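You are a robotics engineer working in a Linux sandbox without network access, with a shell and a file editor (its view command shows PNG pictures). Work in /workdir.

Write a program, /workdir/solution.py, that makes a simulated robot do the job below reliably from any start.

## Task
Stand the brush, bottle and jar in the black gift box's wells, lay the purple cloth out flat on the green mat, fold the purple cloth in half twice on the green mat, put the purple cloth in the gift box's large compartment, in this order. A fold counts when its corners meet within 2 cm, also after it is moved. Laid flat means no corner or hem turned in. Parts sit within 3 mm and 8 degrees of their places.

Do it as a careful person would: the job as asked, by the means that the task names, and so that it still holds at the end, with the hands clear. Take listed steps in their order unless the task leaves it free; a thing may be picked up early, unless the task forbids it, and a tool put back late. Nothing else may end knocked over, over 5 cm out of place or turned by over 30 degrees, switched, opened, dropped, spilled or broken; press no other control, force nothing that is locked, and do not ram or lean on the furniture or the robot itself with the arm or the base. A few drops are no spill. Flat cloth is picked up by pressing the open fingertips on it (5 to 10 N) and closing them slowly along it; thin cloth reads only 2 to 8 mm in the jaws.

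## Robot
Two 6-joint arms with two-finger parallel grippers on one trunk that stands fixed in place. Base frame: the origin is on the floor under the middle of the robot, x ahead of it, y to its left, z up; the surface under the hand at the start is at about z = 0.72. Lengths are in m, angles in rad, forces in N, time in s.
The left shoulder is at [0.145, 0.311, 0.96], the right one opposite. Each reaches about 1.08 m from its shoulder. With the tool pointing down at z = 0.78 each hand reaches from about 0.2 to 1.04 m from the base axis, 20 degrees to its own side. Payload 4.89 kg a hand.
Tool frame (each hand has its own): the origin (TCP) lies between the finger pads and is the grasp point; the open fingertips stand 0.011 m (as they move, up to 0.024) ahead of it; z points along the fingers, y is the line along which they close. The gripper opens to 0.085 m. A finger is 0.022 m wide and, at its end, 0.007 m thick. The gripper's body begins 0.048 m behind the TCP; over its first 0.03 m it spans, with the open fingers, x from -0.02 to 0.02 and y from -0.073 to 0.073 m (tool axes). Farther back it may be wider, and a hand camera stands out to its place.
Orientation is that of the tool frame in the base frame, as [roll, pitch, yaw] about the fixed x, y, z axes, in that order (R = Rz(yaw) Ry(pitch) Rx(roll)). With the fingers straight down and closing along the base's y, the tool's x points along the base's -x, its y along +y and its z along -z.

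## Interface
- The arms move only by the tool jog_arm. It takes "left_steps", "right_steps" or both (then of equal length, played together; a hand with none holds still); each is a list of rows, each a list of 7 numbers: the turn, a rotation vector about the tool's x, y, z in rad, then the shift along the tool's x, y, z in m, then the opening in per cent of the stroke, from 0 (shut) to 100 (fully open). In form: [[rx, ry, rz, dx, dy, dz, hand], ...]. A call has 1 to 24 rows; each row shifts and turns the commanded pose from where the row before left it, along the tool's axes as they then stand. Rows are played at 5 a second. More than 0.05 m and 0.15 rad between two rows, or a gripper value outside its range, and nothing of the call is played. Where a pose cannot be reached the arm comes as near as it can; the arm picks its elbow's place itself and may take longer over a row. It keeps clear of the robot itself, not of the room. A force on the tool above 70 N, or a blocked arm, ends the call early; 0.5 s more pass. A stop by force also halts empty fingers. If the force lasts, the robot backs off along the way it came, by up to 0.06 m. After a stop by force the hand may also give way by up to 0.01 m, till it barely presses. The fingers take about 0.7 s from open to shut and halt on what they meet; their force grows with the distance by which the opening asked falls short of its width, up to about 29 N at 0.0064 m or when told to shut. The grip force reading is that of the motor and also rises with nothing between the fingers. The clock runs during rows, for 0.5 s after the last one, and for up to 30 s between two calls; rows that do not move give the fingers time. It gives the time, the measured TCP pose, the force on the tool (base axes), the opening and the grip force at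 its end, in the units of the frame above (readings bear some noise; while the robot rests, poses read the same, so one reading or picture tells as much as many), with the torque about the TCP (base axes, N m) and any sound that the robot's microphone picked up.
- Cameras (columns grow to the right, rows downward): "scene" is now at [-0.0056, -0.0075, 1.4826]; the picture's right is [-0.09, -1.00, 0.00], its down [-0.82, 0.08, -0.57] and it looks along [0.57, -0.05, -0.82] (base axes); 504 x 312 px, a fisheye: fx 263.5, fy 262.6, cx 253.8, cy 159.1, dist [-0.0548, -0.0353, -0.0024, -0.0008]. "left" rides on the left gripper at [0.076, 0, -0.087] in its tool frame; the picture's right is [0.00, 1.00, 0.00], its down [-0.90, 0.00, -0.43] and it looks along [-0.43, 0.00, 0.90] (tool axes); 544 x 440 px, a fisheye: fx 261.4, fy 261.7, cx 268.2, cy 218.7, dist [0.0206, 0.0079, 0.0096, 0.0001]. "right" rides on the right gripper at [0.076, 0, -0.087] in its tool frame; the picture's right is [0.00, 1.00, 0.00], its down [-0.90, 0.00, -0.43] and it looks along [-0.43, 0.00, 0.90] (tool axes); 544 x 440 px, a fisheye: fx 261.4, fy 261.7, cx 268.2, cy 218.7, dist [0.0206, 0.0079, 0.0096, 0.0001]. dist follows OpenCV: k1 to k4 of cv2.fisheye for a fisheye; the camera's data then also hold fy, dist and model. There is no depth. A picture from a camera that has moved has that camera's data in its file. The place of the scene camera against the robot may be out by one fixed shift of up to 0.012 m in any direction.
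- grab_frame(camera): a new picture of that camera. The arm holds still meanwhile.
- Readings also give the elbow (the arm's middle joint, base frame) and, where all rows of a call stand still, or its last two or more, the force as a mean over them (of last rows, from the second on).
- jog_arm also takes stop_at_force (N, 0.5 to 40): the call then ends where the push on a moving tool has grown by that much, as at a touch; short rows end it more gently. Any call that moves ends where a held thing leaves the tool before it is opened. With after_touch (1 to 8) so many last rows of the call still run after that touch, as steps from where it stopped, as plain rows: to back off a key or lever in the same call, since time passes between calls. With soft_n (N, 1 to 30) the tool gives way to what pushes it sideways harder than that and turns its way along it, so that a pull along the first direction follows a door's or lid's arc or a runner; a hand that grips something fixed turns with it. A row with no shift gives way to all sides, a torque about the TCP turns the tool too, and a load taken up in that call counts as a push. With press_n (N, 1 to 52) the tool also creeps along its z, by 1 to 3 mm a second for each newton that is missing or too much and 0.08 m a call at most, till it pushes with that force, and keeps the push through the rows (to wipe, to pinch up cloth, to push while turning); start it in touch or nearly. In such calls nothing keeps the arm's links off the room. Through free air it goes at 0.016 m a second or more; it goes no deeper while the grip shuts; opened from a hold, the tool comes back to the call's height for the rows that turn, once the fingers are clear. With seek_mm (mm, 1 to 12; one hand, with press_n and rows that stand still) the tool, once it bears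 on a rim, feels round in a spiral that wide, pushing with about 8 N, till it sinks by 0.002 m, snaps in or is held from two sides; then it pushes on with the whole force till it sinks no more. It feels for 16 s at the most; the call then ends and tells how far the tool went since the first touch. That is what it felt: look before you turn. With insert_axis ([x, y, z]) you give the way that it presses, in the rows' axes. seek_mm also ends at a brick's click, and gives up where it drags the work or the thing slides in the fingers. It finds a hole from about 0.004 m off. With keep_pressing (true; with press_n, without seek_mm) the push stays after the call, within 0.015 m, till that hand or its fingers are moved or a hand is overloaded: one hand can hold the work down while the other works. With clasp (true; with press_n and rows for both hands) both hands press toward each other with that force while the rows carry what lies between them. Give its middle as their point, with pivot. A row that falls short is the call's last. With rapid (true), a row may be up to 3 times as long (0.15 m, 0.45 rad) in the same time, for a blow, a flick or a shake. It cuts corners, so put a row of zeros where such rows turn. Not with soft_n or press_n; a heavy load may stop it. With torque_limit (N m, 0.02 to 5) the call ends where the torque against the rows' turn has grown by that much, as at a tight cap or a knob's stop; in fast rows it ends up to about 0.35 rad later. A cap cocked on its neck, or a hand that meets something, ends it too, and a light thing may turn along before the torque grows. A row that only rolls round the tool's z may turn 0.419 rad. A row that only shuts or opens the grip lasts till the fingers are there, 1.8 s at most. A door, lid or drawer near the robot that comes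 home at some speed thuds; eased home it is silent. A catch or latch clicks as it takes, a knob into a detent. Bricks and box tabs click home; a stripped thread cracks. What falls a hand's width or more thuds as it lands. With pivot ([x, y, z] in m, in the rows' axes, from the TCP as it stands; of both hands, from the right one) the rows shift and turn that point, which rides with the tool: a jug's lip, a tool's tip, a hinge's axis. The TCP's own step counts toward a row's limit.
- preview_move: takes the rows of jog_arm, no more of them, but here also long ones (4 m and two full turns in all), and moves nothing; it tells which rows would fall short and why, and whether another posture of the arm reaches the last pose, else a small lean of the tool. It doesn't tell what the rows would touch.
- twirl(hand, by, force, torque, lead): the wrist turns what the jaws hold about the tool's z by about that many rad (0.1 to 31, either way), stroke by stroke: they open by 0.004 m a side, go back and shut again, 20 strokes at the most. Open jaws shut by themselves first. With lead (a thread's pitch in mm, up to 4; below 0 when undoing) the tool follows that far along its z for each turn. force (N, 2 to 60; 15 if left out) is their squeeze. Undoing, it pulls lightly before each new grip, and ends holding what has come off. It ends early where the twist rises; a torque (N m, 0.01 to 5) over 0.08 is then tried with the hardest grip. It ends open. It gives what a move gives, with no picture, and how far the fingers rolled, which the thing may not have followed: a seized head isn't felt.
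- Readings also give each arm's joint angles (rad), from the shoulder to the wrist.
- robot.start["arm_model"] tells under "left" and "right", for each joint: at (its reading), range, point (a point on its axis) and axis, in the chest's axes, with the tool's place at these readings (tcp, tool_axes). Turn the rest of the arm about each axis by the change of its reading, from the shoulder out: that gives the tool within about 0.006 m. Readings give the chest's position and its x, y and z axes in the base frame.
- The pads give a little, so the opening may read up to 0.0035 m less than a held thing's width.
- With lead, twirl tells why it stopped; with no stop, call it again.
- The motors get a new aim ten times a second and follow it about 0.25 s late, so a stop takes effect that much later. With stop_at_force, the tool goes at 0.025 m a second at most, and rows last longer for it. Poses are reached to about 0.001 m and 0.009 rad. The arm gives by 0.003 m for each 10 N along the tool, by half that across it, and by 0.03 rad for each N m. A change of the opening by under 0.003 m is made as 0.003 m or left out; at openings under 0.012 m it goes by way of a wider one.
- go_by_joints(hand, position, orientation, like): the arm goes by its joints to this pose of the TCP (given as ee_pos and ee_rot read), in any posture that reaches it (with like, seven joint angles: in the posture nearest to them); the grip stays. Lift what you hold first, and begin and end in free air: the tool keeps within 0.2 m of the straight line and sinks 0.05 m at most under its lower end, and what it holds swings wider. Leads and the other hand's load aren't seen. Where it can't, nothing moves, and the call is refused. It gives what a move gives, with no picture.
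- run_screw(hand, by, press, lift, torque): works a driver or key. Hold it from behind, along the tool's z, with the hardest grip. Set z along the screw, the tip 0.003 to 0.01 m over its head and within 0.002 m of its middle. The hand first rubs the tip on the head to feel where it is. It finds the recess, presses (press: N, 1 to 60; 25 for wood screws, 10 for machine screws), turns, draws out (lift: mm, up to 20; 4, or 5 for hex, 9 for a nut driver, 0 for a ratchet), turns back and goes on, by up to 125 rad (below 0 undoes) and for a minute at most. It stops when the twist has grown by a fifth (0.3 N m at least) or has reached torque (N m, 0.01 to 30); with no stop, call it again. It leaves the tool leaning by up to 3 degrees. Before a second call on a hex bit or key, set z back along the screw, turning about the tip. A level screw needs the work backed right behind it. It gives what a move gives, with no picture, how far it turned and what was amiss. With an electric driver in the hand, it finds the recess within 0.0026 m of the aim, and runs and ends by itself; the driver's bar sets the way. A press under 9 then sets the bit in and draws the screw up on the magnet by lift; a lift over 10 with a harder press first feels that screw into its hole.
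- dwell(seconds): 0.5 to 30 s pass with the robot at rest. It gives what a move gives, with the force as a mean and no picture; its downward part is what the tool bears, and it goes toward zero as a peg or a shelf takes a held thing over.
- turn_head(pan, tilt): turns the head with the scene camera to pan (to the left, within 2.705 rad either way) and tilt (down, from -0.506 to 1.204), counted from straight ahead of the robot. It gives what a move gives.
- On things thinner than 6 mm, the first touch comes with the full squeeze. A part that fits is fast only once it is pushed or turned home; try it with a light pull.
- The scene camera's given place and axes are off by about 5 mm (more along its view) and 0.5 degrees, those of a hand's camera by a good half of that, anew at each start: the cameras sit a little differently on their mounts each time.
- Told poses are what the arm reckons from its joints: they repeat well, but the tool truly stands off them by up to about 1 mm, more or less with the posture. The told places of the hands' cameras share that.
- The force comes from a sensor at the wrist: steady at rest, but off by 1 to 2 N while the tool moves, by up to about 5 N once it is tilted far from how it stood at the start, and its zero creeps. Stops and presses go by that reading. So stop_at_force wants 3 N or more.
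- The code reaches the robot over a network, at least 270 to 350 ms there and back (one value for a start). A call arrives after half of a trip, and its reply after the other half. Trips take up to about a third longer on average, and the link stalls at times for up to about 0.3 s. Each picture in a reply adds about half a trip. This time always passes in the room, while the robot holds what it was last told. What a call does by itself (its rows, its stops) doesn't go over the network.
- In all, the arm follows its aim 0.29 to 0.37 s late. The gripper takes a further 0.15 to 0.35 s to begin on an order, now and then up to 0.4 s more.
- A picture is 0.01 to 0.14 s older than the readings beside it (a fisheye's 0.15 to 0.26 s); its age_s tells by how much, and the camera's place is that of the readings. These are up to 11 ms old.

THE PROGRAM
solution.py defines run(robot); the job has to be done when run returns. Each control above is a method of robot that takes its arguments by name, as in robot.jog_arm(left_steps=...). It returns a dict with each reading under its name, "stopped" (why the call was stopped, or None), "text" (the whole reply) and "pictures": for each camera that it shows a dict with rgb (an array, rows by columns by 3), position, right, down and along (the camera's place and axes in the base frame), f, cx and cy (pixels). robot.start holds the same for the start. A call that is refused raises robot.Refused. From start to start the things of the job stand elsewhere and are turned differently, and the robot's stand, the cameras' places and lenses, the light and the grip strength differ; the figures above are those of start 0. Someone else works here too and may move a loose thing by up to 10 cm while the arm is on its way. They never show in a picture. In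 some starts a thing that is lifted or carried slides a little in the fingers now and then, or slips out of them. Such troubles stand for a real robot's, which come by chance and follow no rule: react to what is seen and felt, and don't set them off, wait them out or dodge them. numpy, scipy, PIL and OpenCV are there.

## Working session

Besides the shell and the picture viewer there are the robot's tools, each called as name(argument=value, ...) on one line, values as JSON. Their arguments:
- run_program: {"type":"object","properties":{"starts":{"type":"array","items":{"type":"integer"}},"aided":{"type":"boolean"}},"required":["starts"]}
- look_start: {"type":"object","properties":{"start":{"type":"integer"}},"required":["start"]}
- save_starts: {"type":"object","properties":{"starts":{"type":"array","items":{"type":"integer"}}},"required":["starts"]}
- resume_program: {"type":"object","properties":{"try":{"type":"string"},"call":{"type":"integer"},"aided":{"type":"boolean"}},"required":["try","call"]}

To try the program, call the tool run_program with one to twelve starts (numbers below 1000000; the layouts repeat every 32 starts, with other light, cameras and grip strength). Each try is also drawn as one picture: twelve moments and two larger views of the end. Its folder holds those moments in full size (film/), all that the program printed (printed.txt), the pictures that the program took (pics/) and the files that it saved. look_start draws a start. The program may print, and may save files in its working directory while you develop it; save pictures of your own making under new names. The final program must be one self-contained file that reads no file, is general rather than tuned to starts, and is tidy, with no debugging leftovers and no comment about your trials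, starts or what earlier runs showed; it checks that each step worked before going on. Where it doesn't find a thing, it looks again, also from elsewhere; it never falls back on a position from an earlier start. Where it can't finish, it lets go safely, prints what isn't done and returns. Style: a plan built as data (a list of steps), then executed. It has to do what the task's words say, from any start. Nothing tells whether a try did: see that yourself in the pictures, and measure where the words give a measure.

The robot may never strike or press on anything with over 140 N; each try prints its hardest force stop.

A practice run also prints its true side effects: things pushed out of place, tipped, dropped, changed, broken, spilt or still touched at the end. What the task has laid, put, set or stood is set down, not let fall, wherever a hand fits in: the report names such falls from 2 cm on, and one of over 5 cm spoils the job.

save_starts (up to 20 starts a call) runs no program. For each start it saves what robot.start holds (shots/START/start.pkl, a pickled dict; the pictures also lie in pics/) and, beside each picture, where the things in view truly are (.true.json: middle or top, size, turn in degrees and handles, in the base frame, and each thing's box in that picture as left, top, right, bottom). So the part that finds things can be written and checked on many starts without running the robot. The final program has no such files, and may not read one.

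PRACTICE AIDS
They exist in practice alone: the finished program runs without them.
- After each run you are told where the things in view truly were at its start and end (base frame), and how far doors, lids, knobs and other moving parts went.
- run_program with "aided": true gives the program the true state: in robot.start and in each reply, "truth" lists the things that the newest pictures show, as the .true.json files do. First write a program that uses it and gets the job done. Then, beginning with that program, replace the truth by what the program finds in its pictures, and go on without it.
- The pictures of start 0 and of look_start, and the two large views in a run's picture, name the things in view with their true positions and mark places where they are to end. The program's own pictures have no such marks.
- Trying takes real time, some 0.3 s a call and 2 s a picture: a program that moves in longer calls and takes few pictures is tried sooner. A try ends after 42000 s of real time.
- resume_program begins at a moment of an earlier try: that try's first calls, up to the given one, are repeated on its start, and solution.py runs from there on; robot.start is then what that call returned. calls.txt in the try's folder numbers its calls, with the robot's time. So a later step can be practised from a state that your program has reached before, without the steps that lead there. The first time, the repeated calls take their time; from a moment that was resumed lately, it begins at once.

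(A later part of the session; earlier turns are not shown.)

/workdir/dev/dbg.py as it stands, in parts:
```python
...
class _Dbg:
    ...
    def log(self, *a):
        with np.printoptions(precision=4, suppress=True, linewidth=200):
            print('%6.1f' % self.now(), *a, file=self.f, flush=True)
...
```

run_program(starts=[0,3,4,6,9,10,16,19,20,23,25,31], aided=true)

```text
start 0: the program ran to its end; ended at 721 s after 266 calls; force stops 0; side effects: none; picture: runs/019_start0/film.png
truly, at the start (base frame, m): black gift box middle [0.73, 0.13, 0.743], turned 90.0 degrees; velvet brush middle [0.896, -0.034, 0.742], turned 61.0 degrees; cleaner bottle middle [0.88, 0.171, 0.766], turned -15.0 degrees; purple cloth middle [0.537, -0.596, 0.741], its own corners [[0.641, -0.587, 0.721], [0.548, -0.605, 0.721], [0.419, -0.675, 0.73], [0.581, -0.542, 0.73]], 18% lying open; green mat top [0.76, -0.26, 0.72], turned 90.0 degrees; gift box's large compartment top [0.73, 0.085, 0.732], turned 90.0 degrees; paperback book middle [0.528, 0.63, 0.93], turned 90.0 degrees; paperback book middle [0.533, 0.632, 0.906], turned 94.0 degrees; paperback book middle [0.528, 0.627, 0.879], turned 91.0 degrees; paperback book middle [0.528, 0.628, 0.852], turned 91.0 degrees; orange t-shirt middle [0.459, 0.352, 0.752], its own corners (two of the hem, then the upper outer ends) [[0.455, 0.431, 0.721], [0.463, 0.359, 0.721], [0.361, 0.303, 0.721], [0.536, 0.407, 0.721]], the middle of its top edge [0.437, 0.268, 0.725], 20% lying open
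truly, at the end (base frame, m): black gift box middle [0.73, 0.13, 0.743], turned 90.0 degrees; velvet brush middle [0.896, -0.034, 0.742], turned 61.0 degrees; cleaner bottle middle [0.88, 0.171, 0.766], turned -15.0 degrees; purple cloth middle [0.679, -0.23, 0.726], its own corners [[0.576, -0.311, 0.723], [0.656, -0.102, 0.722], [0.663, -0.096, 0.722], [0.575, -0.314, 0.721]], 40% lying open; green mat top [0.76, -0.26, 0.72], turned 90.0 degrees; gift box's large compartment top [0.73, 0.085, 0.732], turned 90.0 degrees; paperback book middle [0.528, 0.63, 0.93], turned 90.0 degrees; paperback book middle [0.533, 0.632, 0.906], turned 94.0 degrees; paperback book middle [0.528, 0.627, 0.879], turned 91.0 degrees; paperback book middle [0.528, 0.628, 0.852], turned 91.0 degrees; orange t-shirt middle [0.459, 0.352, 0.752], its own corners (two of the hem, then the upper outer ends) [[0.455, 0.431, 0.721], [0.463, 0.359, 0.721], [0.361, 0.303, 0.721], [0.536, 0.407, 0.721]], the middle of its top edge [0.437, 0.268, 0.725], 20% lying open

start 3: the program ran to its end; ended at 796 s after 317 calls; force stops 0; side effects: none; picture: runs/019_start3/film.png
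truly, at the start (base frame, m): black gift box middle [0.723, 0.077, 0.743], turned 97.0 degrees; velvet brush middle [0.894, 0.087, 0.743], turned -68.0 degrees; cleaner bottle middle [0.876, -0.115, 0.736], turned 7.0 degrees; stylus gel jar middle [0.877, 0.161, 0.74], turned -37.0 degrees; purple cloth middle [0.559, -0.629, 0.741], its own corners [[0.664, -0.627, 0.725], [0.551, -0.63, 0.721], [0.482, -0.718, 0.721], [0.586, -0.542, 0.73]], 20% lying open; green mat top [0.76, -0.31, 0.72], turned 90.0 degrees; gift box's large compartment top [0.728, 0.032, 0.732], turned 97.0 degrees; orange t-shirt middle [0.459, 0.302, 0.752], its own corners (two of the hem, then the upper outer ends) [[0.455, 0.381, 0.721], [0.463, 0.309, 0.721], [0.361, 0.253, 0.721], [0.536, 0.357, 0.721]], the middle of its top edge [0.437, 0.218, 0.725], 20% lying open; care set board middle [0.777, 0.084, 0.724], turned 97.0 degrees
truly, at the end (base frame, m): black gift box middle [0.723, 0.077, 0.743], turned 97.0 degrees; velvet brush middle [0.894, 0.087, 0.743], turned -68.0 degrees; cleaner bottle middle [0.876, -0.115, 0.736], turned 7.0 degrees; stylus gel jar middle [0.877, 0.161, 0.74], turned -37.0 degrees; purple cloth middle [0.664, 0.037, 0.75], its own corners [[0.659, 0.005, 0.746], [0.666, 0.003, 0.742], [0.54, 0.025, 0.741], [0.568, -0.004, 0.732]], 25% lying open; green mat top [0.76, -0.31, 0.72], turned 90.0 degrees; gift box's large compartment top [0.728, 0.032, 0.732], turned 97.0 degrees; care set board middle [0.777, 0.084, 0.724], turned 97.0 degrees; orange t-shirt middle [0.459, 0.302, 0.752], its own corners (two of the hem, then the upper outer ends) [[0.455, 0.381, 0.721], [0.463, 0.309, 0.721], [0.361, 0.253, 0.721], [0.536, 0.357, 0.721]], the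 middle of its top edge [0.437, 0.218, 0.725], 20% lying open

start 4: the program ran to its end; ended at 772 s after 319 calls; force stops 0; side effects: none; picture: runs/019_start4/film.png
truly, at the start (base frame, m): black gift box middle [0.513, -0.368, 0.743], turned -93.0 degrees; velvet brush middle [0.376, -0.25, 0.743], turned -173.0 degrees; cleaner bottle middle [0.329, -0.432, 0.766], turned 108.0 degrees; stylus gel jar middle [0.341, -0.353, 0.74], turned 72.0 degrees; purple cloth middle [0.636, 0.308, 0.742], its own corners [[0.543, 0.268, 0.721], [0.634, 0.323, 0.721], [0.65, 0.391, 0.722], [0.638, 0.231, 0.721]], 21% lying open; green mat top [0.44, 0.01, 0.72], turned -90.0 degrees; gift box's large compartment top [0.515, -0.323, 0.732], turned -93.0 degrees; care set board middle [0.458, -0.366, 0.724], turned -93.0 degrees; orange t-shirt middle [0.741, -0.602, 0.752], its own corners (two of the hem, then the upper outer ends) [[0.745, -0.681, 0.721], [0.737, -0.609, 0.721], [0.839, -0.553, 0.721], [0.664, -0.657, 0.721]], the middle of its top edge [0.763, -0.518, 0.725], 20% lying open
truly, at the end (base frame, m): black gift box middle [0.513, -0.368, 0.743], turned -93.0 degrees; velvet brush middle [0.376, -0.25, 0.743], turned -173.0 degrees; cleaner bottle middle [0.329, -0.432, 0.766], turned 108.0 degrees; stylus gel jar middle [0.341, -0.353, 0.74], turned 72.0 degrees; purple cloth middle [0.518, -0.319, 0.749], its own corners [[0.544, -0.333, 0.739], [0.512, -0.352, 0.733], [0.52, -0.329, 0.733], [0.57, -0.38, 0.733]], 19% lying open; green mat top [0.44, 0.01, 0.72], turned -90.0 degrees; gift box's large compartment top [0.515, -0.323, 0.732], turned -93.0 degrees; care set board middle [0.458, -0.366, 0.724],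 turned -93.0 degrees; orange t-shirt middle [0.741, -0.602, 0.752], its own corners (two of the hem, then the upper outer ends) [[0.745, -0.681, 0.721], [0.737, -0.609, 0.721], [0.839, -0.553, 0.721], [0.664, -0.657, 0.721]], the middle of its top edge [0.763, -0.518, 0.725], 20% lying open
truly, parts that move: white carton left bottom flap turns from 90 (shut) to 0 (open) degrees: 0 at the start, 0 to 0 on the way, 0 at the end; white carton front bottom flap turns from 90 (shut) to 0 (open) degrees: 0 at the start, 0 to 0 on the way, 0 at the end; white carton back bottom flap turns from 90 (shut) to 0 (open) degrees: 0 at the start, 0 to 0 on the way, 0 at the end

start 6: the program ran to its end; ended at 623 s after 248 calls; force stops 0; side effects: none; picture: runs/019_start6/film.png
truly, at the start (base frame, m): black gift box middle [0.563, -0.51, 0.743], turned 175.0 degrees; velvet brush middle [0.354, -0.377, 0.743], turned -169.0 degrees; cleaner bottle middle [0.32, -0.554, 0.766], turned 84.0 degrees; stylus gel jar middle [0.283, -0.6, 0.74], turned -83.0 degrees; purple cloth middle [0.705, 0.205, 0.742], its own corners [[0.595, 0.204, 0.725], [0.707, 0.201, 0.721], [0.806, 0.305, 0.722], [0.644, 0.17, 0.751]], 20% lying open; green mat top [0.44, -0.09, 0.72], turned -90.0 degrees; gift box's large compartment top [0.608, -0.515, 0.732], turned 175.0 degrees; paperback book middle [0.671, -0.98, 0.93], turned -90.0 degrees; paperback book middle [0.667, -0.982, 0.906], turned -86.0 degrees
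truly, at the end (base frame, m): black gift box middle [0.563, -0.51, 0.743], turned 175.0 degrees; velvet brush middle [0.354, -0.377, 0.743], turned -169.0 degrees; purple cloth middle [0.624, -0.028, 0.725], its own corners [[0.645, -0.224, 0.723], [0.532, -0.027, 0.721], [0.621, 0.174, 0.721], [0.513, -0.036, 0.737]], 41% lying open; green mat top [0.44, -0.09, 0.72], turned -90.0 degrees; gift box's large compartment top [0.608, -0.515, 0.732], turned 175.0 degrees; care set board middle [0.412, -0.515, 0.724], turned -92.0 degrees
truly, parts that move: white carton left bottom flap turns from 90 (shut) to 0 (open) degrees: 0 at the start, 0 to 0 on the way, 0 at the end; white carton front bottom flap turns from 90 (shut) to 0 (open) degrees: 0 at the start, 0 to 0 on the way, 0 at the end; white carton back bottom flap turns from 90 (shut) to 0 (open) degrees: 0 at the start, 0 to 0 on the way, 0 at the end

start 9: the program ran to its end; ended at 795 s after 315 calls; force stops 0; side effects: none; picture: runs/019_start9/film.png
truly, at the start (base frame, m): black gift box middle [0.562, -0.319, 0.743], turned 156.0 degrees; velvet brush middle [0.337, -0.239, 0.743], turned -16.0 degrees; cleaner bottle middle [0.335, -0.392, 0.766], turned -95.0 degrees; stylus gel jar middle [0.329, -0.471, 0.74], turned -95.0 degrees; purple cloth middle [0.7, 0.307, 0.743], its own corners [[0.605, 0.272, 0.721], [0.705, 0.296, 0.721], [0.753, 0.392, 0.725], [0.719, 0.233, 0.721]], 18% lying open; green mat top [0.44, 0.01, 0.72], turned -90.0 degrees; gift box's large compartment top [0.604, -0.337, 0.732], turned 156.0 degrees; orange t-shirt middle [0.741, -0.602, 0.752], its own corners (two of the hem, then the upper outer ends) [[0.745, -0.681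, 0.721], [0.737, -0.609, 0.721], [0.839, -0.553, 0.721], [0.664, -0.657, 0.721]], the middle of its top edge [0.763, -0.518, 0.725], 20% lying open; care set board middle [0.456, -0.357, 0.724], turned -95.0 degrees
truly, at the end (base frame, m): black gift box middle [0.562, -0.319, 0.743], turned 156.0 degrees; velvet brush middle [0.337, -0.239, 0.743], turned -16.0 degrees; cleaner bottle middle [0.335, -0.392, 0.766], turned -95.0 degrees; stylus gel jar middle [0.329, -0.471, 0.74], turned -95.0 degrees; purple cloth middle [0.606, -0.343, 0.738], its own corners [[0.648, -0.435, 0.741], [0.636, -0.42, 0.744], [0.645, -0.437, 0.738], [0.646, -0.435, 0.739]], 24% lying open; green mat top [0.44, 0.01, 0.72], turned -90.0 degrees; gift box's large compartment top [0.604, -0.337, 0.732], turned 156.0 degrees; care set board middle [0.456, -0.357, 0.724], turned -95.0 degrees; orange t-shirt middle [0.741, -0.602, 0.752], its own corners (two of the hem, then the upper outer ends) [[0.745, -0.681, 0.721], [0.737, -0.609, 0.721], [0.839, -0.553, 0.721], [0.664, -0.657, 0.721]], the middle of its top edge [0.763, -0.518, 0.725], 20% lying open
truly, parts that move: white carton left bottom flap turns from 90 (shut) to 0 (open) degrees: 0 at the start, 0 to 0 on the way, 0 at the end; white carton front bottom flap turns from 90 (shut) to 0 (open) degrees: 0 at the start, 0 to 0 on the way, 0 at the end; white carton back bottom flap turns from 90 (shut) to 0 (open) degrees: 0 at the start, 0 to 0 on the way, 0 at the end

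start 10: the program ran to its end; ended at 593 s after 224 calls; force stops 0; side effects: none; picture: runs/019_start10/film.png
truly, at the start (base frame, m): black gift box middle [0.69, 0.172, 0.743], turned -87.0 degrees; velvet brush middle [0.903, 0.105, 0.743], turned -180.0 degrees; cleaner bottle middle [0.899, -0.031, 0.736], turned -2.0 degrees; stylus gel jar middle [0.859, 0.244, 0.74], turned 88.0 degrees; purple cloth middle [0.564, -0.538, 0.742], its own corners [[0.654, -0.496, 0.721], [0.551, -0.524, 0.721], [0.49, -0.629, 0.721], [0.544, -0.448, 0.725]], 19% lying open; green mat top [0.76, -0.21, 0.72], turned 90.0 degrees; gift box's large compartment top [0.688, 0.217, 0.732], turned -87.0 degrees; care set board middle [0.785, 0.18, 0.724], turned 90.0 degrees; orange t-shirt middle [0.459, 0.402, 0.752], its own corners (two of the hem, then the upper outer ends) [[0.455, 0.481, 0.721], [0.463, 0.409, 0.721], [0.361, 0.353, 0.721], [0.536, 0.457, 0.721]], the middle of its top edge [0.437, 0.318, 0.725], 20% lying open
truly, at the end (base frame, m): black gift box middle [0.69, 0.172, 0.743], turned -87.0 degrees; velvet brush middle [0.903, 0.105, 0.743], turned -180.0 degrees; cleaner bottle middle [0.899, -0.031, 0.736], turned -2.0 degrees; stylus gel jar middle [0.859, 0.244, 0.74], turned 88.0 degrees; purple cloth middle [0.651, -0.198, 0.729], its own corners [[0.685, -0.015, 0.721], [0.532, -0.185, 0.726], [0.687, -0.335, 0.729], [0.573, -0.168, 0.721]], 37% lying open; green mat top [0.76, -0.21, 0.72], turned 90.0 degrees; gift box's large compartment top [0.688, 0.217, 0.732], turned -87.0 degrees; care set board middle [0.785, 0.18, 0.724], turned 90.0 degrees

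start 16: the program ran to its end; ended at 597 s after 227 calls; force stops 0; side effects: none; picture: runs/019_start16/film.png
truly, at the start (base frame, m): black gift box middle [0.723, -0.01, 0.743], turned 82.0 degrees; velvet brush middle [0.87, -0.178, 0.743], turned -118.0 degrees; cleaner bottle middle [0.918, 0.026, 0.766], turned 174.0 degrees; stylus gel jar middle [0.91, 0.099, 0.74], turned 37.0 degrees; purple cloth middle [0.451, -0.755, 0.737], its own corners [[0.579, -0.744, 0.722], [0.472, -0.747, 0.721], [0.356, -0.854, 0.721], [0.448, -0.664, 0.721]], 30% lying open; green mat top [0.76, -0.41, 0.72], turned 90.0 degrees; gift box's large compartment top [0.717, -0.054, 0.732], turned 82.0 degrees; paperback book middle [0.528, 0.48, 0.93], turned 90.0 degrees; paperback book middle [0.533, 0.482, 0.906], turned 94.0 degrees; paperback book middle [0.528, 0.477, 0.879], turned 91.0 degrees; paperback book middle [0.528, 0.478, 0.852], turned 91.0 degrees; orange t-shirt middle [0.459, 0.202, 0.752], its own corners (two of the hem, then the upper outer ends) [[0.455, 0.281, 0.721], [0.463, 0.209, 0.721], [0.361, 0.153, 0.721], [0.536, 0.257, 0.721]], the middle of its top edge [0.437, 0.118, 0.725], 20% lying open
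truly, at the end (base frame, m): black gift box middle [0.723, -0.01, 0.743], turned 82.0 degrees; velvet brush middle [0.87, -0.178, 0.743], turned -118.0 degrees; cleaner bottle middle [0.918, 0.026, 0.766], turned 174.0 degrees; stylus gel jar middle [0.91, 0.099, 0.74], turned 37.0 degrees; purple cloth middle [0.675, -0.401, 0.725], its own corners [[0.586, -0.435, 0.723], [0.698, -0.586, 0.749], [0.521, -0.385, 0.721], [0.729, -0.226, 0.74]], 57% lying open; green mat top [0.76, -0.41, 0.72], turned 90.0 degrees; gift box's large compartment top [0.717, -0.054, 0.732], turned 82.0 degrees; care set board middle [0.778, -0.018, 0.724], turned 82.0 degrees

start 19: the program ran to its end; ended at 630 s after 238 calls; force stops 0; side effects: none; picture: runs/019_start19/film.png
truly, at the start (base frame, m): black gift box middle [0.73, -0.039, 0.743], turned 92.0 degrees; velvet brush middle [0.917, -0.118, 0.743], turned -169.0 degrees; cleaner bottle middle [0.937, 0.0, 0.766], turned 154.0 degrees; stylus gel jar middle [0.9, 0.094, 0.74], turned -51.0 degrees; purple cloth middle [0.58, -0.675, 0.74], its own corners [[0.721, -0.648, 0.727], [0.583, -0.673, 0.721], [0.52, -0.789, 0.721], [0.568, -0.591, 0.721]], 29% lying open; green mat top [0.81, -0.36, 0.72], turned 90.0 degrees; gift box's large compartment top [0.731, -0.084, 0.732], turned 92.0 degrees; paperback book middle [0.578, 0.53, 0.93], turned 90.0 degrees; paperback book middle [0.583, 0.532, 0.906], turned 94.0 degrees; paperback book middle [0.578, 0.527, 0.879], turned 91.0 degrees; paperback book middle [0.578, 0.528, 0.852], turned 91.0 degrees; orange t-shirt middle [0.509, 0.252, 0.752], its own corners (two of the hem, then the upper outer ends) [[0.505, 0.331, 0.721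], [0.513, 0.259, 0.721], [0.411, 0.203, 0.721], [0.586, 0.307, 0.721]], the middle of its top edge [0.487, 0.168, 0.725], 20% lying open
truly, at the end (base frame, m): black gift box middle [0.73, -0.039, 0.743], turned 92.0 degrees; velvet brush middle [0.917, -0.118, 0.743], turned -169.0 degrees; purple cloth middle [0.693, -0.436, 0.728], its own corners [[0.692, -0.258, 0.738], [0.602, -0.422, 0.741], [0.714, -0.59, 0.733], [0.614, -0.41, 0.726]], 29% lying open; green mat top [0.81, -0.36, 0.72], turned 90.0 degrees; gift box's large compartment top [0.731, -0.084, 0.732], turned 92.0 degrees; care set board middle [0.801, 0.002, 0.724], turned 99.0 degrees

start 20: the program ran to its end; ended at 795 s after 328 calls; force stops 0; side effects: none; picture: runs/019_start20/film.png
truly, at the start (base frame, m): black gift box middle [0.675, 0.063, 0.743], turned 89.0 degrees; velvet brush middle [0.913, 0.026, 0.741], turned 73.0 degrees; cleaner bottle middle [0.871, 0.209, 0.766], turned 126.0 degrees; stylus gel jar middle [0.811, 0.245, 0.74], turned 2.0 degrees; purple cloth middle [0.501, -0.531, 0.743], its own corners [[0.612, -0.538, 0.726], [0.498, -0.522, 0.721], [0.406, -0.61, 0.722], [0.539, -0.47, 0.721]], 19% lying open; green mat top [0.76, -0.21, 0.72], turned 90.0 degrees; gift box's large compartment top [0.674, 0.018, 0.732], turned 89.0 degrees; care set board middle [0.762, 0.168, 0.724], turned 99.0 degrees; orange t-shirt middle [0.459, 0.402, 0.752], its own corners (two of the hem, then the upper outer ends) [[0.455, 0.481, 0.721], [0.463, 0.409, 0.721], [0.361, 0.353, 0.721], [0.536, 0.457, 0.721]], the middle of its top edge [0.437, 0.318, 0.725], 20% lying open
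truly, at the end (base frame, m): black gift box middle [0.675, 0.063, 0.743], turned 89.0 degrees; velvet brush middle [0.913, 0.026, 0.741], turned 73.0 degrees; cleaner bottle middle [0.871, 0.209, 0.766], turned 126.0 degrees; purple cloth middle [0.673, 0.022, 0.741], its own corners [[0.721, -0.053, 0.733], [0.755, -0.035, 0.733], [0.66, -0.078, 0.733], [0.729, -0.044, 0.734]], 25% lying open; green mat top [0.76, -0.21, 0.72], turned 90.0 degrees; gift box's large compartment top [0.674, 0.018, 0.732], turned 89.0 degrees; care set board middle [0.762, 0.168, 0.724], turned 99.0 degrees

start 23: the program ran to its end; ended at 803 s after 301 calls; force stops 0; side effects: none; picture: runs/019_start23/film.png
truly, at the start (base frame, m): black gift box middle [0.729, -0.042, 0.743], turned 84.0 degrees; velvet brush middle [0.85, -0.179, 0.743], turned 179.0 degrees; cleaner bottle middle [0.895, -0.014, 0.766], turned 62.0 degrees; stylus gel jar middle [0.875, 0.069, 0.74], turned -144.0 degrees; purple cloth middle [0.538, -0.7, 0.743], its own corners [[0.642, -0.651, 0.721], [0.532, -0.701, 0.721], [0.487, -0.81, 0.721], [0.504, -0.632, 0.721]], 18% lying open; green mat top [0.76, -0.41, 0.72], turned 90.0 degrees; gift box's large compartment top [0.724, -0.086, 0.732], turned 84.0 degrees; paperback book middle [0.528, 0.48, 0.93], turned 90.0 degrees; paperback book middle [0.533, 0.482, 0.906], turned 94.0 degrees; paperback book middle [0.528, 0.477, 0.879], turned 91.0 degrees; paperback book middle [0.528, 0.478, 0.852], turned 91.0 degrees; orange t-shirt middle [0.459, 0.202, 0.752], its own corners (two of the hem, then the upper outer ends) [[0.455, 0.281, 0.721], [0.463, 0.209, 0.721], [0.361, 0.153, 0.721], [0.536, 0.257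, 0.721]], the middle of its top edge [0.437, 0.118, 0.725], 20% lying open
truly, at the end (base frame, m): black gift box middle [0.732, -0.032, 0.743], turned 85.0 degrees; velvet brush middle [0.856, -0.163, 0.743], turned -179.0 degrees; cleaner bottle middle [0.895, -0.014, 0.766], turned 62.0 degrees; purple cloth middle [0.751, -0.372, 0.724], its own corners [[0.611, -0.442, 0.725], [0.88, -0.448, 0.724], [0.888, -0.448, 0.721], [0.597, -0.424, 0.721]], 49% lying open; green mat top [0.76, -0.41, 0.72], turned 90.0 degrees; gift box's large compartment top [0.728, -0.077, 0.732], turned 85.0 degrees; paperback book middle [0.528, 0.48, 0.93], turned 90.0 degrees; paperback book middle [0.533, 0.482, 0.906], turned 94.0 degrees; paperback book middle [0.528, 0.477, 0.879], turned 91.0 degrees; paperback book middle [0.528, 0.478, 0.852], turned 91.0 degrees; care set board middle [0.783, -0.048, 0.724], turned 84.0 degrees

start 25: the program ran to its end; ended at 638 s after 246 calls; force stops 0; side effects: none; picture: runs/019_start25/film.png
truly, at the start (base frame, m): black gift box middle [0.492, -0.672, 0.743], turned 102.0 degrees; velvet brush middle [0.357, -0.424, 0.743], turned -135.0 degrees; cleaner bottle middle [0.308, -0.692, 0.766], turned 123.0 degrees; stylus gel jar middle [0.33, -0.549, 0.74], turned 147.0 degrees; purple cloth middle [0.672, 0.102, 0.74], its own corners [[0.561, 0.078, 0.721], [0.658, 0.106, 0.721], [0.776, 0.203, 0.721], [0.645, 0.035, 0.743]], 21% lying open; green mat top [0.44, -0.19, 0.72], turned -90.0 degrees; gift box's large compartment top [0.501, -0.716, 0.732], turned 102.0 degrees; care set board middle [0.44, -0.572, 0.724], turned -92.0 degrees
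truly, at the end (base frame, m): black gift box middle [0.492, -0.672, 0.743], turned 102.0 degrees; velvet brush middle [0.357, -0.424, 0.743], turned -135.0 degrees; cleaner bottle middle [0.308, -0.692, 0.766], turned 123.0 degrees; purple cloth middle [0.632, -0.002, 0.726], its own corners [[0.651, 0.163, 0.757], [0.534, -0.038, 0.73], [0.642, -0.179, 0.721], [0.501, 0.008, 0.728]], 47% lying open; green mat top [0.44, -0.19, 0.72], turned -90.0 degrees
truly, parts that move: white carton left bottom flap turns from 90 (shut) to 0 (open) degrees: 0 at the start, 0 to 0 on the way, 0 at the end; white carton front bottom flap turns from 90 (shut) to 0 (open) degrees: 0 at the start, 0 to 0 on the way, 0 at the end; white carton back bottom flap turns from 90 (shut) to 0 (open) degrees: 0 at the start, 0 to 0 on the way, 0 at the end

start 31: the program ran to its end; ended at 656 s after 269 calls; force stops 0; side effects: none; picture: runs/019_start31/film.png
truly, at the start (base frame, m): black gift box middle [0.901, -0.123, 0.743], turned -118.0 degrees; velvet brush middle [0.649, -0.219, 0.742], turned 34.0 degrees; cleaner bottle middle [0.752, -0.344, 0.766], turned -13.0 degrees; stylus gel jar middle [0.849, -0.429, 0.74], turned -45.0 degrees; purple cloth middle [0.527, 0.383, 0.739], its own corners [[0.468, 0.293, 0.721], [0.519, 0.368, 0.721], [0.529, 0.518, 0.721], [0.539, 0.314, 0.745]], 19% lying open; green mat top [0.587, 0.035, 0.72], turned -45.0 degrees; gift box's large compartment top [0.922, -0.083, 0.732], turned -118.0 degrees
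truly, at the end (base frame, m): black gift box middle [0.901, -0.123, 0.743], turned -118.0 degrees; velvet brush middle [0.649, -0.219, 0.742], turned 34.0 degrees; cleaner bottle middle [0.752, -0.344, 0.766], turned -14.0 degrees; purple cloth middle [0.916, -0.083, 0.74], its own corners [[1.027, -0.068, 0.735], [0.97, -0.039, 0.746], [0.997, -0.038, 0.74], [1.01, -0.054, 0.736]], 26% lying open; green mat top [0.587, 0.035, 0.72], turned -45.0 degrees; gift box's large compartment top [0.922, -0.083, 0.732], turned -118.0 degrees; care set board middle [0.845, -0.258, 0.724], turned -45.0 degrees; orange t-shirt middle [1.232, -0.185, 0.752], its own corners (two of the hem, then the upper outer ends) [[1.291, -0.237, 0.721], [1.234, -0.192, 0.721], [1.267, -0.08, 0.721], [1.217, -0.278, 0.721]], the middle of its top edge [1.189, -0.11, 0.725], 20% lying open
truly, parts that move: white carton left bottom flap turns from 90 (shut) to 0 (open) degrees: 0 at the start, 0 to 0 on the way, 0 at the end; white carton front bottom flap turns from 90 (shut) to 0 (open) degrees: 0 at the start, 0 to 0 on the way, 0 at the end; white carton back bottom flap turns from 90 (shut) to 0 (open) degrees: 0 at the start, 0 to 0 on the way, 0 at the end
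```

```bash
cd /workdir; cat > t/flat.py <<'E'
import sys,re,glob
run=sys.argv[1]
for d in sorted(glob.glob(f'/workdir/runs/{run}_start*'),key=lambda r:int(r.split('start')[1])):
    L=open(d+'/log.txt').read().splitlines(); out=[]; t0=None
    for i,l in enumerate(L):
        m=re.match(r'\s*([\d.]+) (.*)',l)
        if not m: continue
        t=float(m[1]); r=m[2].strip()
        if 'PARTS DONE' in r: t0=t
        if t0 is None: continue
        k=re.match(r'(heap|kite|hem|rough) v (\d+) open ([\d.]+)',r)
        if k:
            s=f"{k[1][0].upper() if k[1]!='heap' else 'P'}{int(float(k[3])*100)}"
            if k[1]=='rough': s+='(%.0f)'%float(L[i+1].split('flaw')[1])
            out.append(s)
        elif r.startswith('span'): out.append('s'+str(int(float(r.split()[2])*1000)))
        elif r.startswith('iron'): out.append('i'+r.split()[1])
        elif r.startswith('slide'): out.append('slide')
        elif 'TROUBLE' in r: out.append('!'+r.split()[2][:4]+r.split()[-1][:4])
        elif 'FLAT' in r: out.append(f'FLAT@{t-t0:.0f}')
        elif r.startswith('FOLDED1'): out.append('F1:'+'/'.join(re.findall(r'\((\d+),',r)))
        elif r.startswith('FOLDED2'): out.append('F2:'+r.split()[1])
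    print(d.split('start')[1],' '.join(out))
E
python t/flat.py 019
```

```text
0 P18 K39 s271 H43 s229 H73 s216 R96(17) i2 R96(13) i2 R98(4) FLAT@253 !fingclot F1:4/4 !fingfold F1:4/2 !armsway F1:4/6 !fingfold F1:4/10 !armsway !upup
3 P20 K46 s289 H50 s216 R93(27) slide R95(13) slide R97(8) slide R97(8) i2 R98(5) FLAT@250 F1:17/4 !fingfold F1:17/4 !fingfold F1:17/4 !fingfold F1:18/4 F2:27 F2:128
4 P21 K30 s204 H44 s221 H93 s215 R97(11) slide R100(8) i2 R97(17) i2 R97(6) FLAT@256 F1:10/8 !fingfold F1:13/6 !fingfold F1:16/5 !fingfold F1:17/6 F2:84 F2:71 !isclot
6 P20 K41 s349 H48 s194 H54 s221 H56 s207 H56 s229 P54 K47 s369 H52 !purpfing K28 s176 P39 K39 s363
9 P18 K28 s149 P45 K36 s237 H54 s194 H85 s231 H85 !fingclot H81 s202 R94(15) slide R97(20) i2 R98(5) FLAT@423 F1:11/5 F2:13 F2:20
10 P19 K30 s190 !armway P30 K39 s327 H48 s216 H51 s196 H52 s193 P49 K31 s315 P32 K27 s298
16 P30 K26 s299 H46 s208 H80 s180 H84 !slipfing P36 K48 s224 H34 s246 P28 K56 s298
19 P28 K34 s331 H49 s214 P49 K38 s314 P36 K39 s311 P37 K27 !isclot P28 K30 s285 P28 K41 s266
20 P19 K42 s302 H72 s211 R96(14) slide R99(7) i2 R99(6) i2 R100(5) FLAT@242 F1:9/3 !fingfold F1:10/2 !fingfold F1:10/4 F2:55 F2:60 F2:104
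23 P18 K31 s271 H44 s244 P44 K38 s228 H69 s220 R98(11) H98 s218 R100(5) i1 R99(4) slide R100(4) FLAT@385 F1:8/4 !fingfold F1:24/4 !fingfold F1:25/8 !fingfold F1:23/9 !isclot !upup
25 P21 K39 s286 H33 s274 P33 K42 s316 H44 s187 H49 s219 H48 s202 H50 s216 P49 K38 s328 !purpfing
31 P19 K35 s228 H38 s303 H45 s218 R99(4) slide R99(4) FLAT@222 F1:8/14 F2:26 F2:43 F2:65
```

```bash
cd /workdir; ls dev t; wc -l dev/*.py
```

```text
dev:
aid.py
arms.py
base.py
cloth.py
core.py
dbg.py
e1.py
e10.py
e11.py
e12.py
e13.py
e14.py
e2.py
e3.py
e4.py
e5.py
e6.py
e7.py
e8.py
e9.py
fold.py
grid.py
mk.sh
mont.py
off.py
old13_cloth.py
old13_fold.py
old13_pinch.py
old16
old_cloth.py
old_core.py
old_pinch.py
old_sheet.py
parts.py
pinch.py
room.py
sheet.py
sol_013.py
things.py

t:
a1.py
box3.py
c1.py
c2.py
c3.py
c4.py
c5.py
col.py
corn.py
cu.py
err.pkl
flat.py
hem.py
inl.py
j.py
l19.py
lay.py
lay2.py
m2.py
mock.py
outl.pkl
p1.py
prof.py
reach.py
seat.py
seat2.py
shear.py
short.py
sides.py
top.py
v1.py
v2.py
v3.py
v4.py
v5.py
w1.py
wells.py
z.py
zoom.py
    12 dev/aid.py
   238 dev/arms.py
   141 dev/base.py
   260 dev/cloth.py
   199 dev/core.py
   101 dev/dbg.py
    30 dev/e1.py
    34 dev/e10.py
    43 dev/e11.py
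    47 dev/e12.py
    16 dev/e13.py
    47 dev/e14.py
    23 dev/e2.py
    51 dev/e3.py
   123 dev/e4.py
   118 dev/e5.py
   275 dev/e6.py
    37 dev/e7.py
    16 dev/e8.py
    23 dev/e9.py
   186 dev/fold.py
    19 dev/grid.py
    16 dev/mont.py
    33 dev/off.py
   207 dev/old13_cloth.py
    99 dev/old13_fold.py
   180 dev/old13_pinch.py
   308 dev/old_cloth.py
   257 dev/old_core.py
   154 dev/old_pinch.py
    78 dev/old_sheet.py
   236 dev/parts.py
   239 dev/pinch.py
   218 dev/room.py
   112 dev/sheet.py
  1743 dev/sol_013.py
   251 dev/things.py
  6170 total
```

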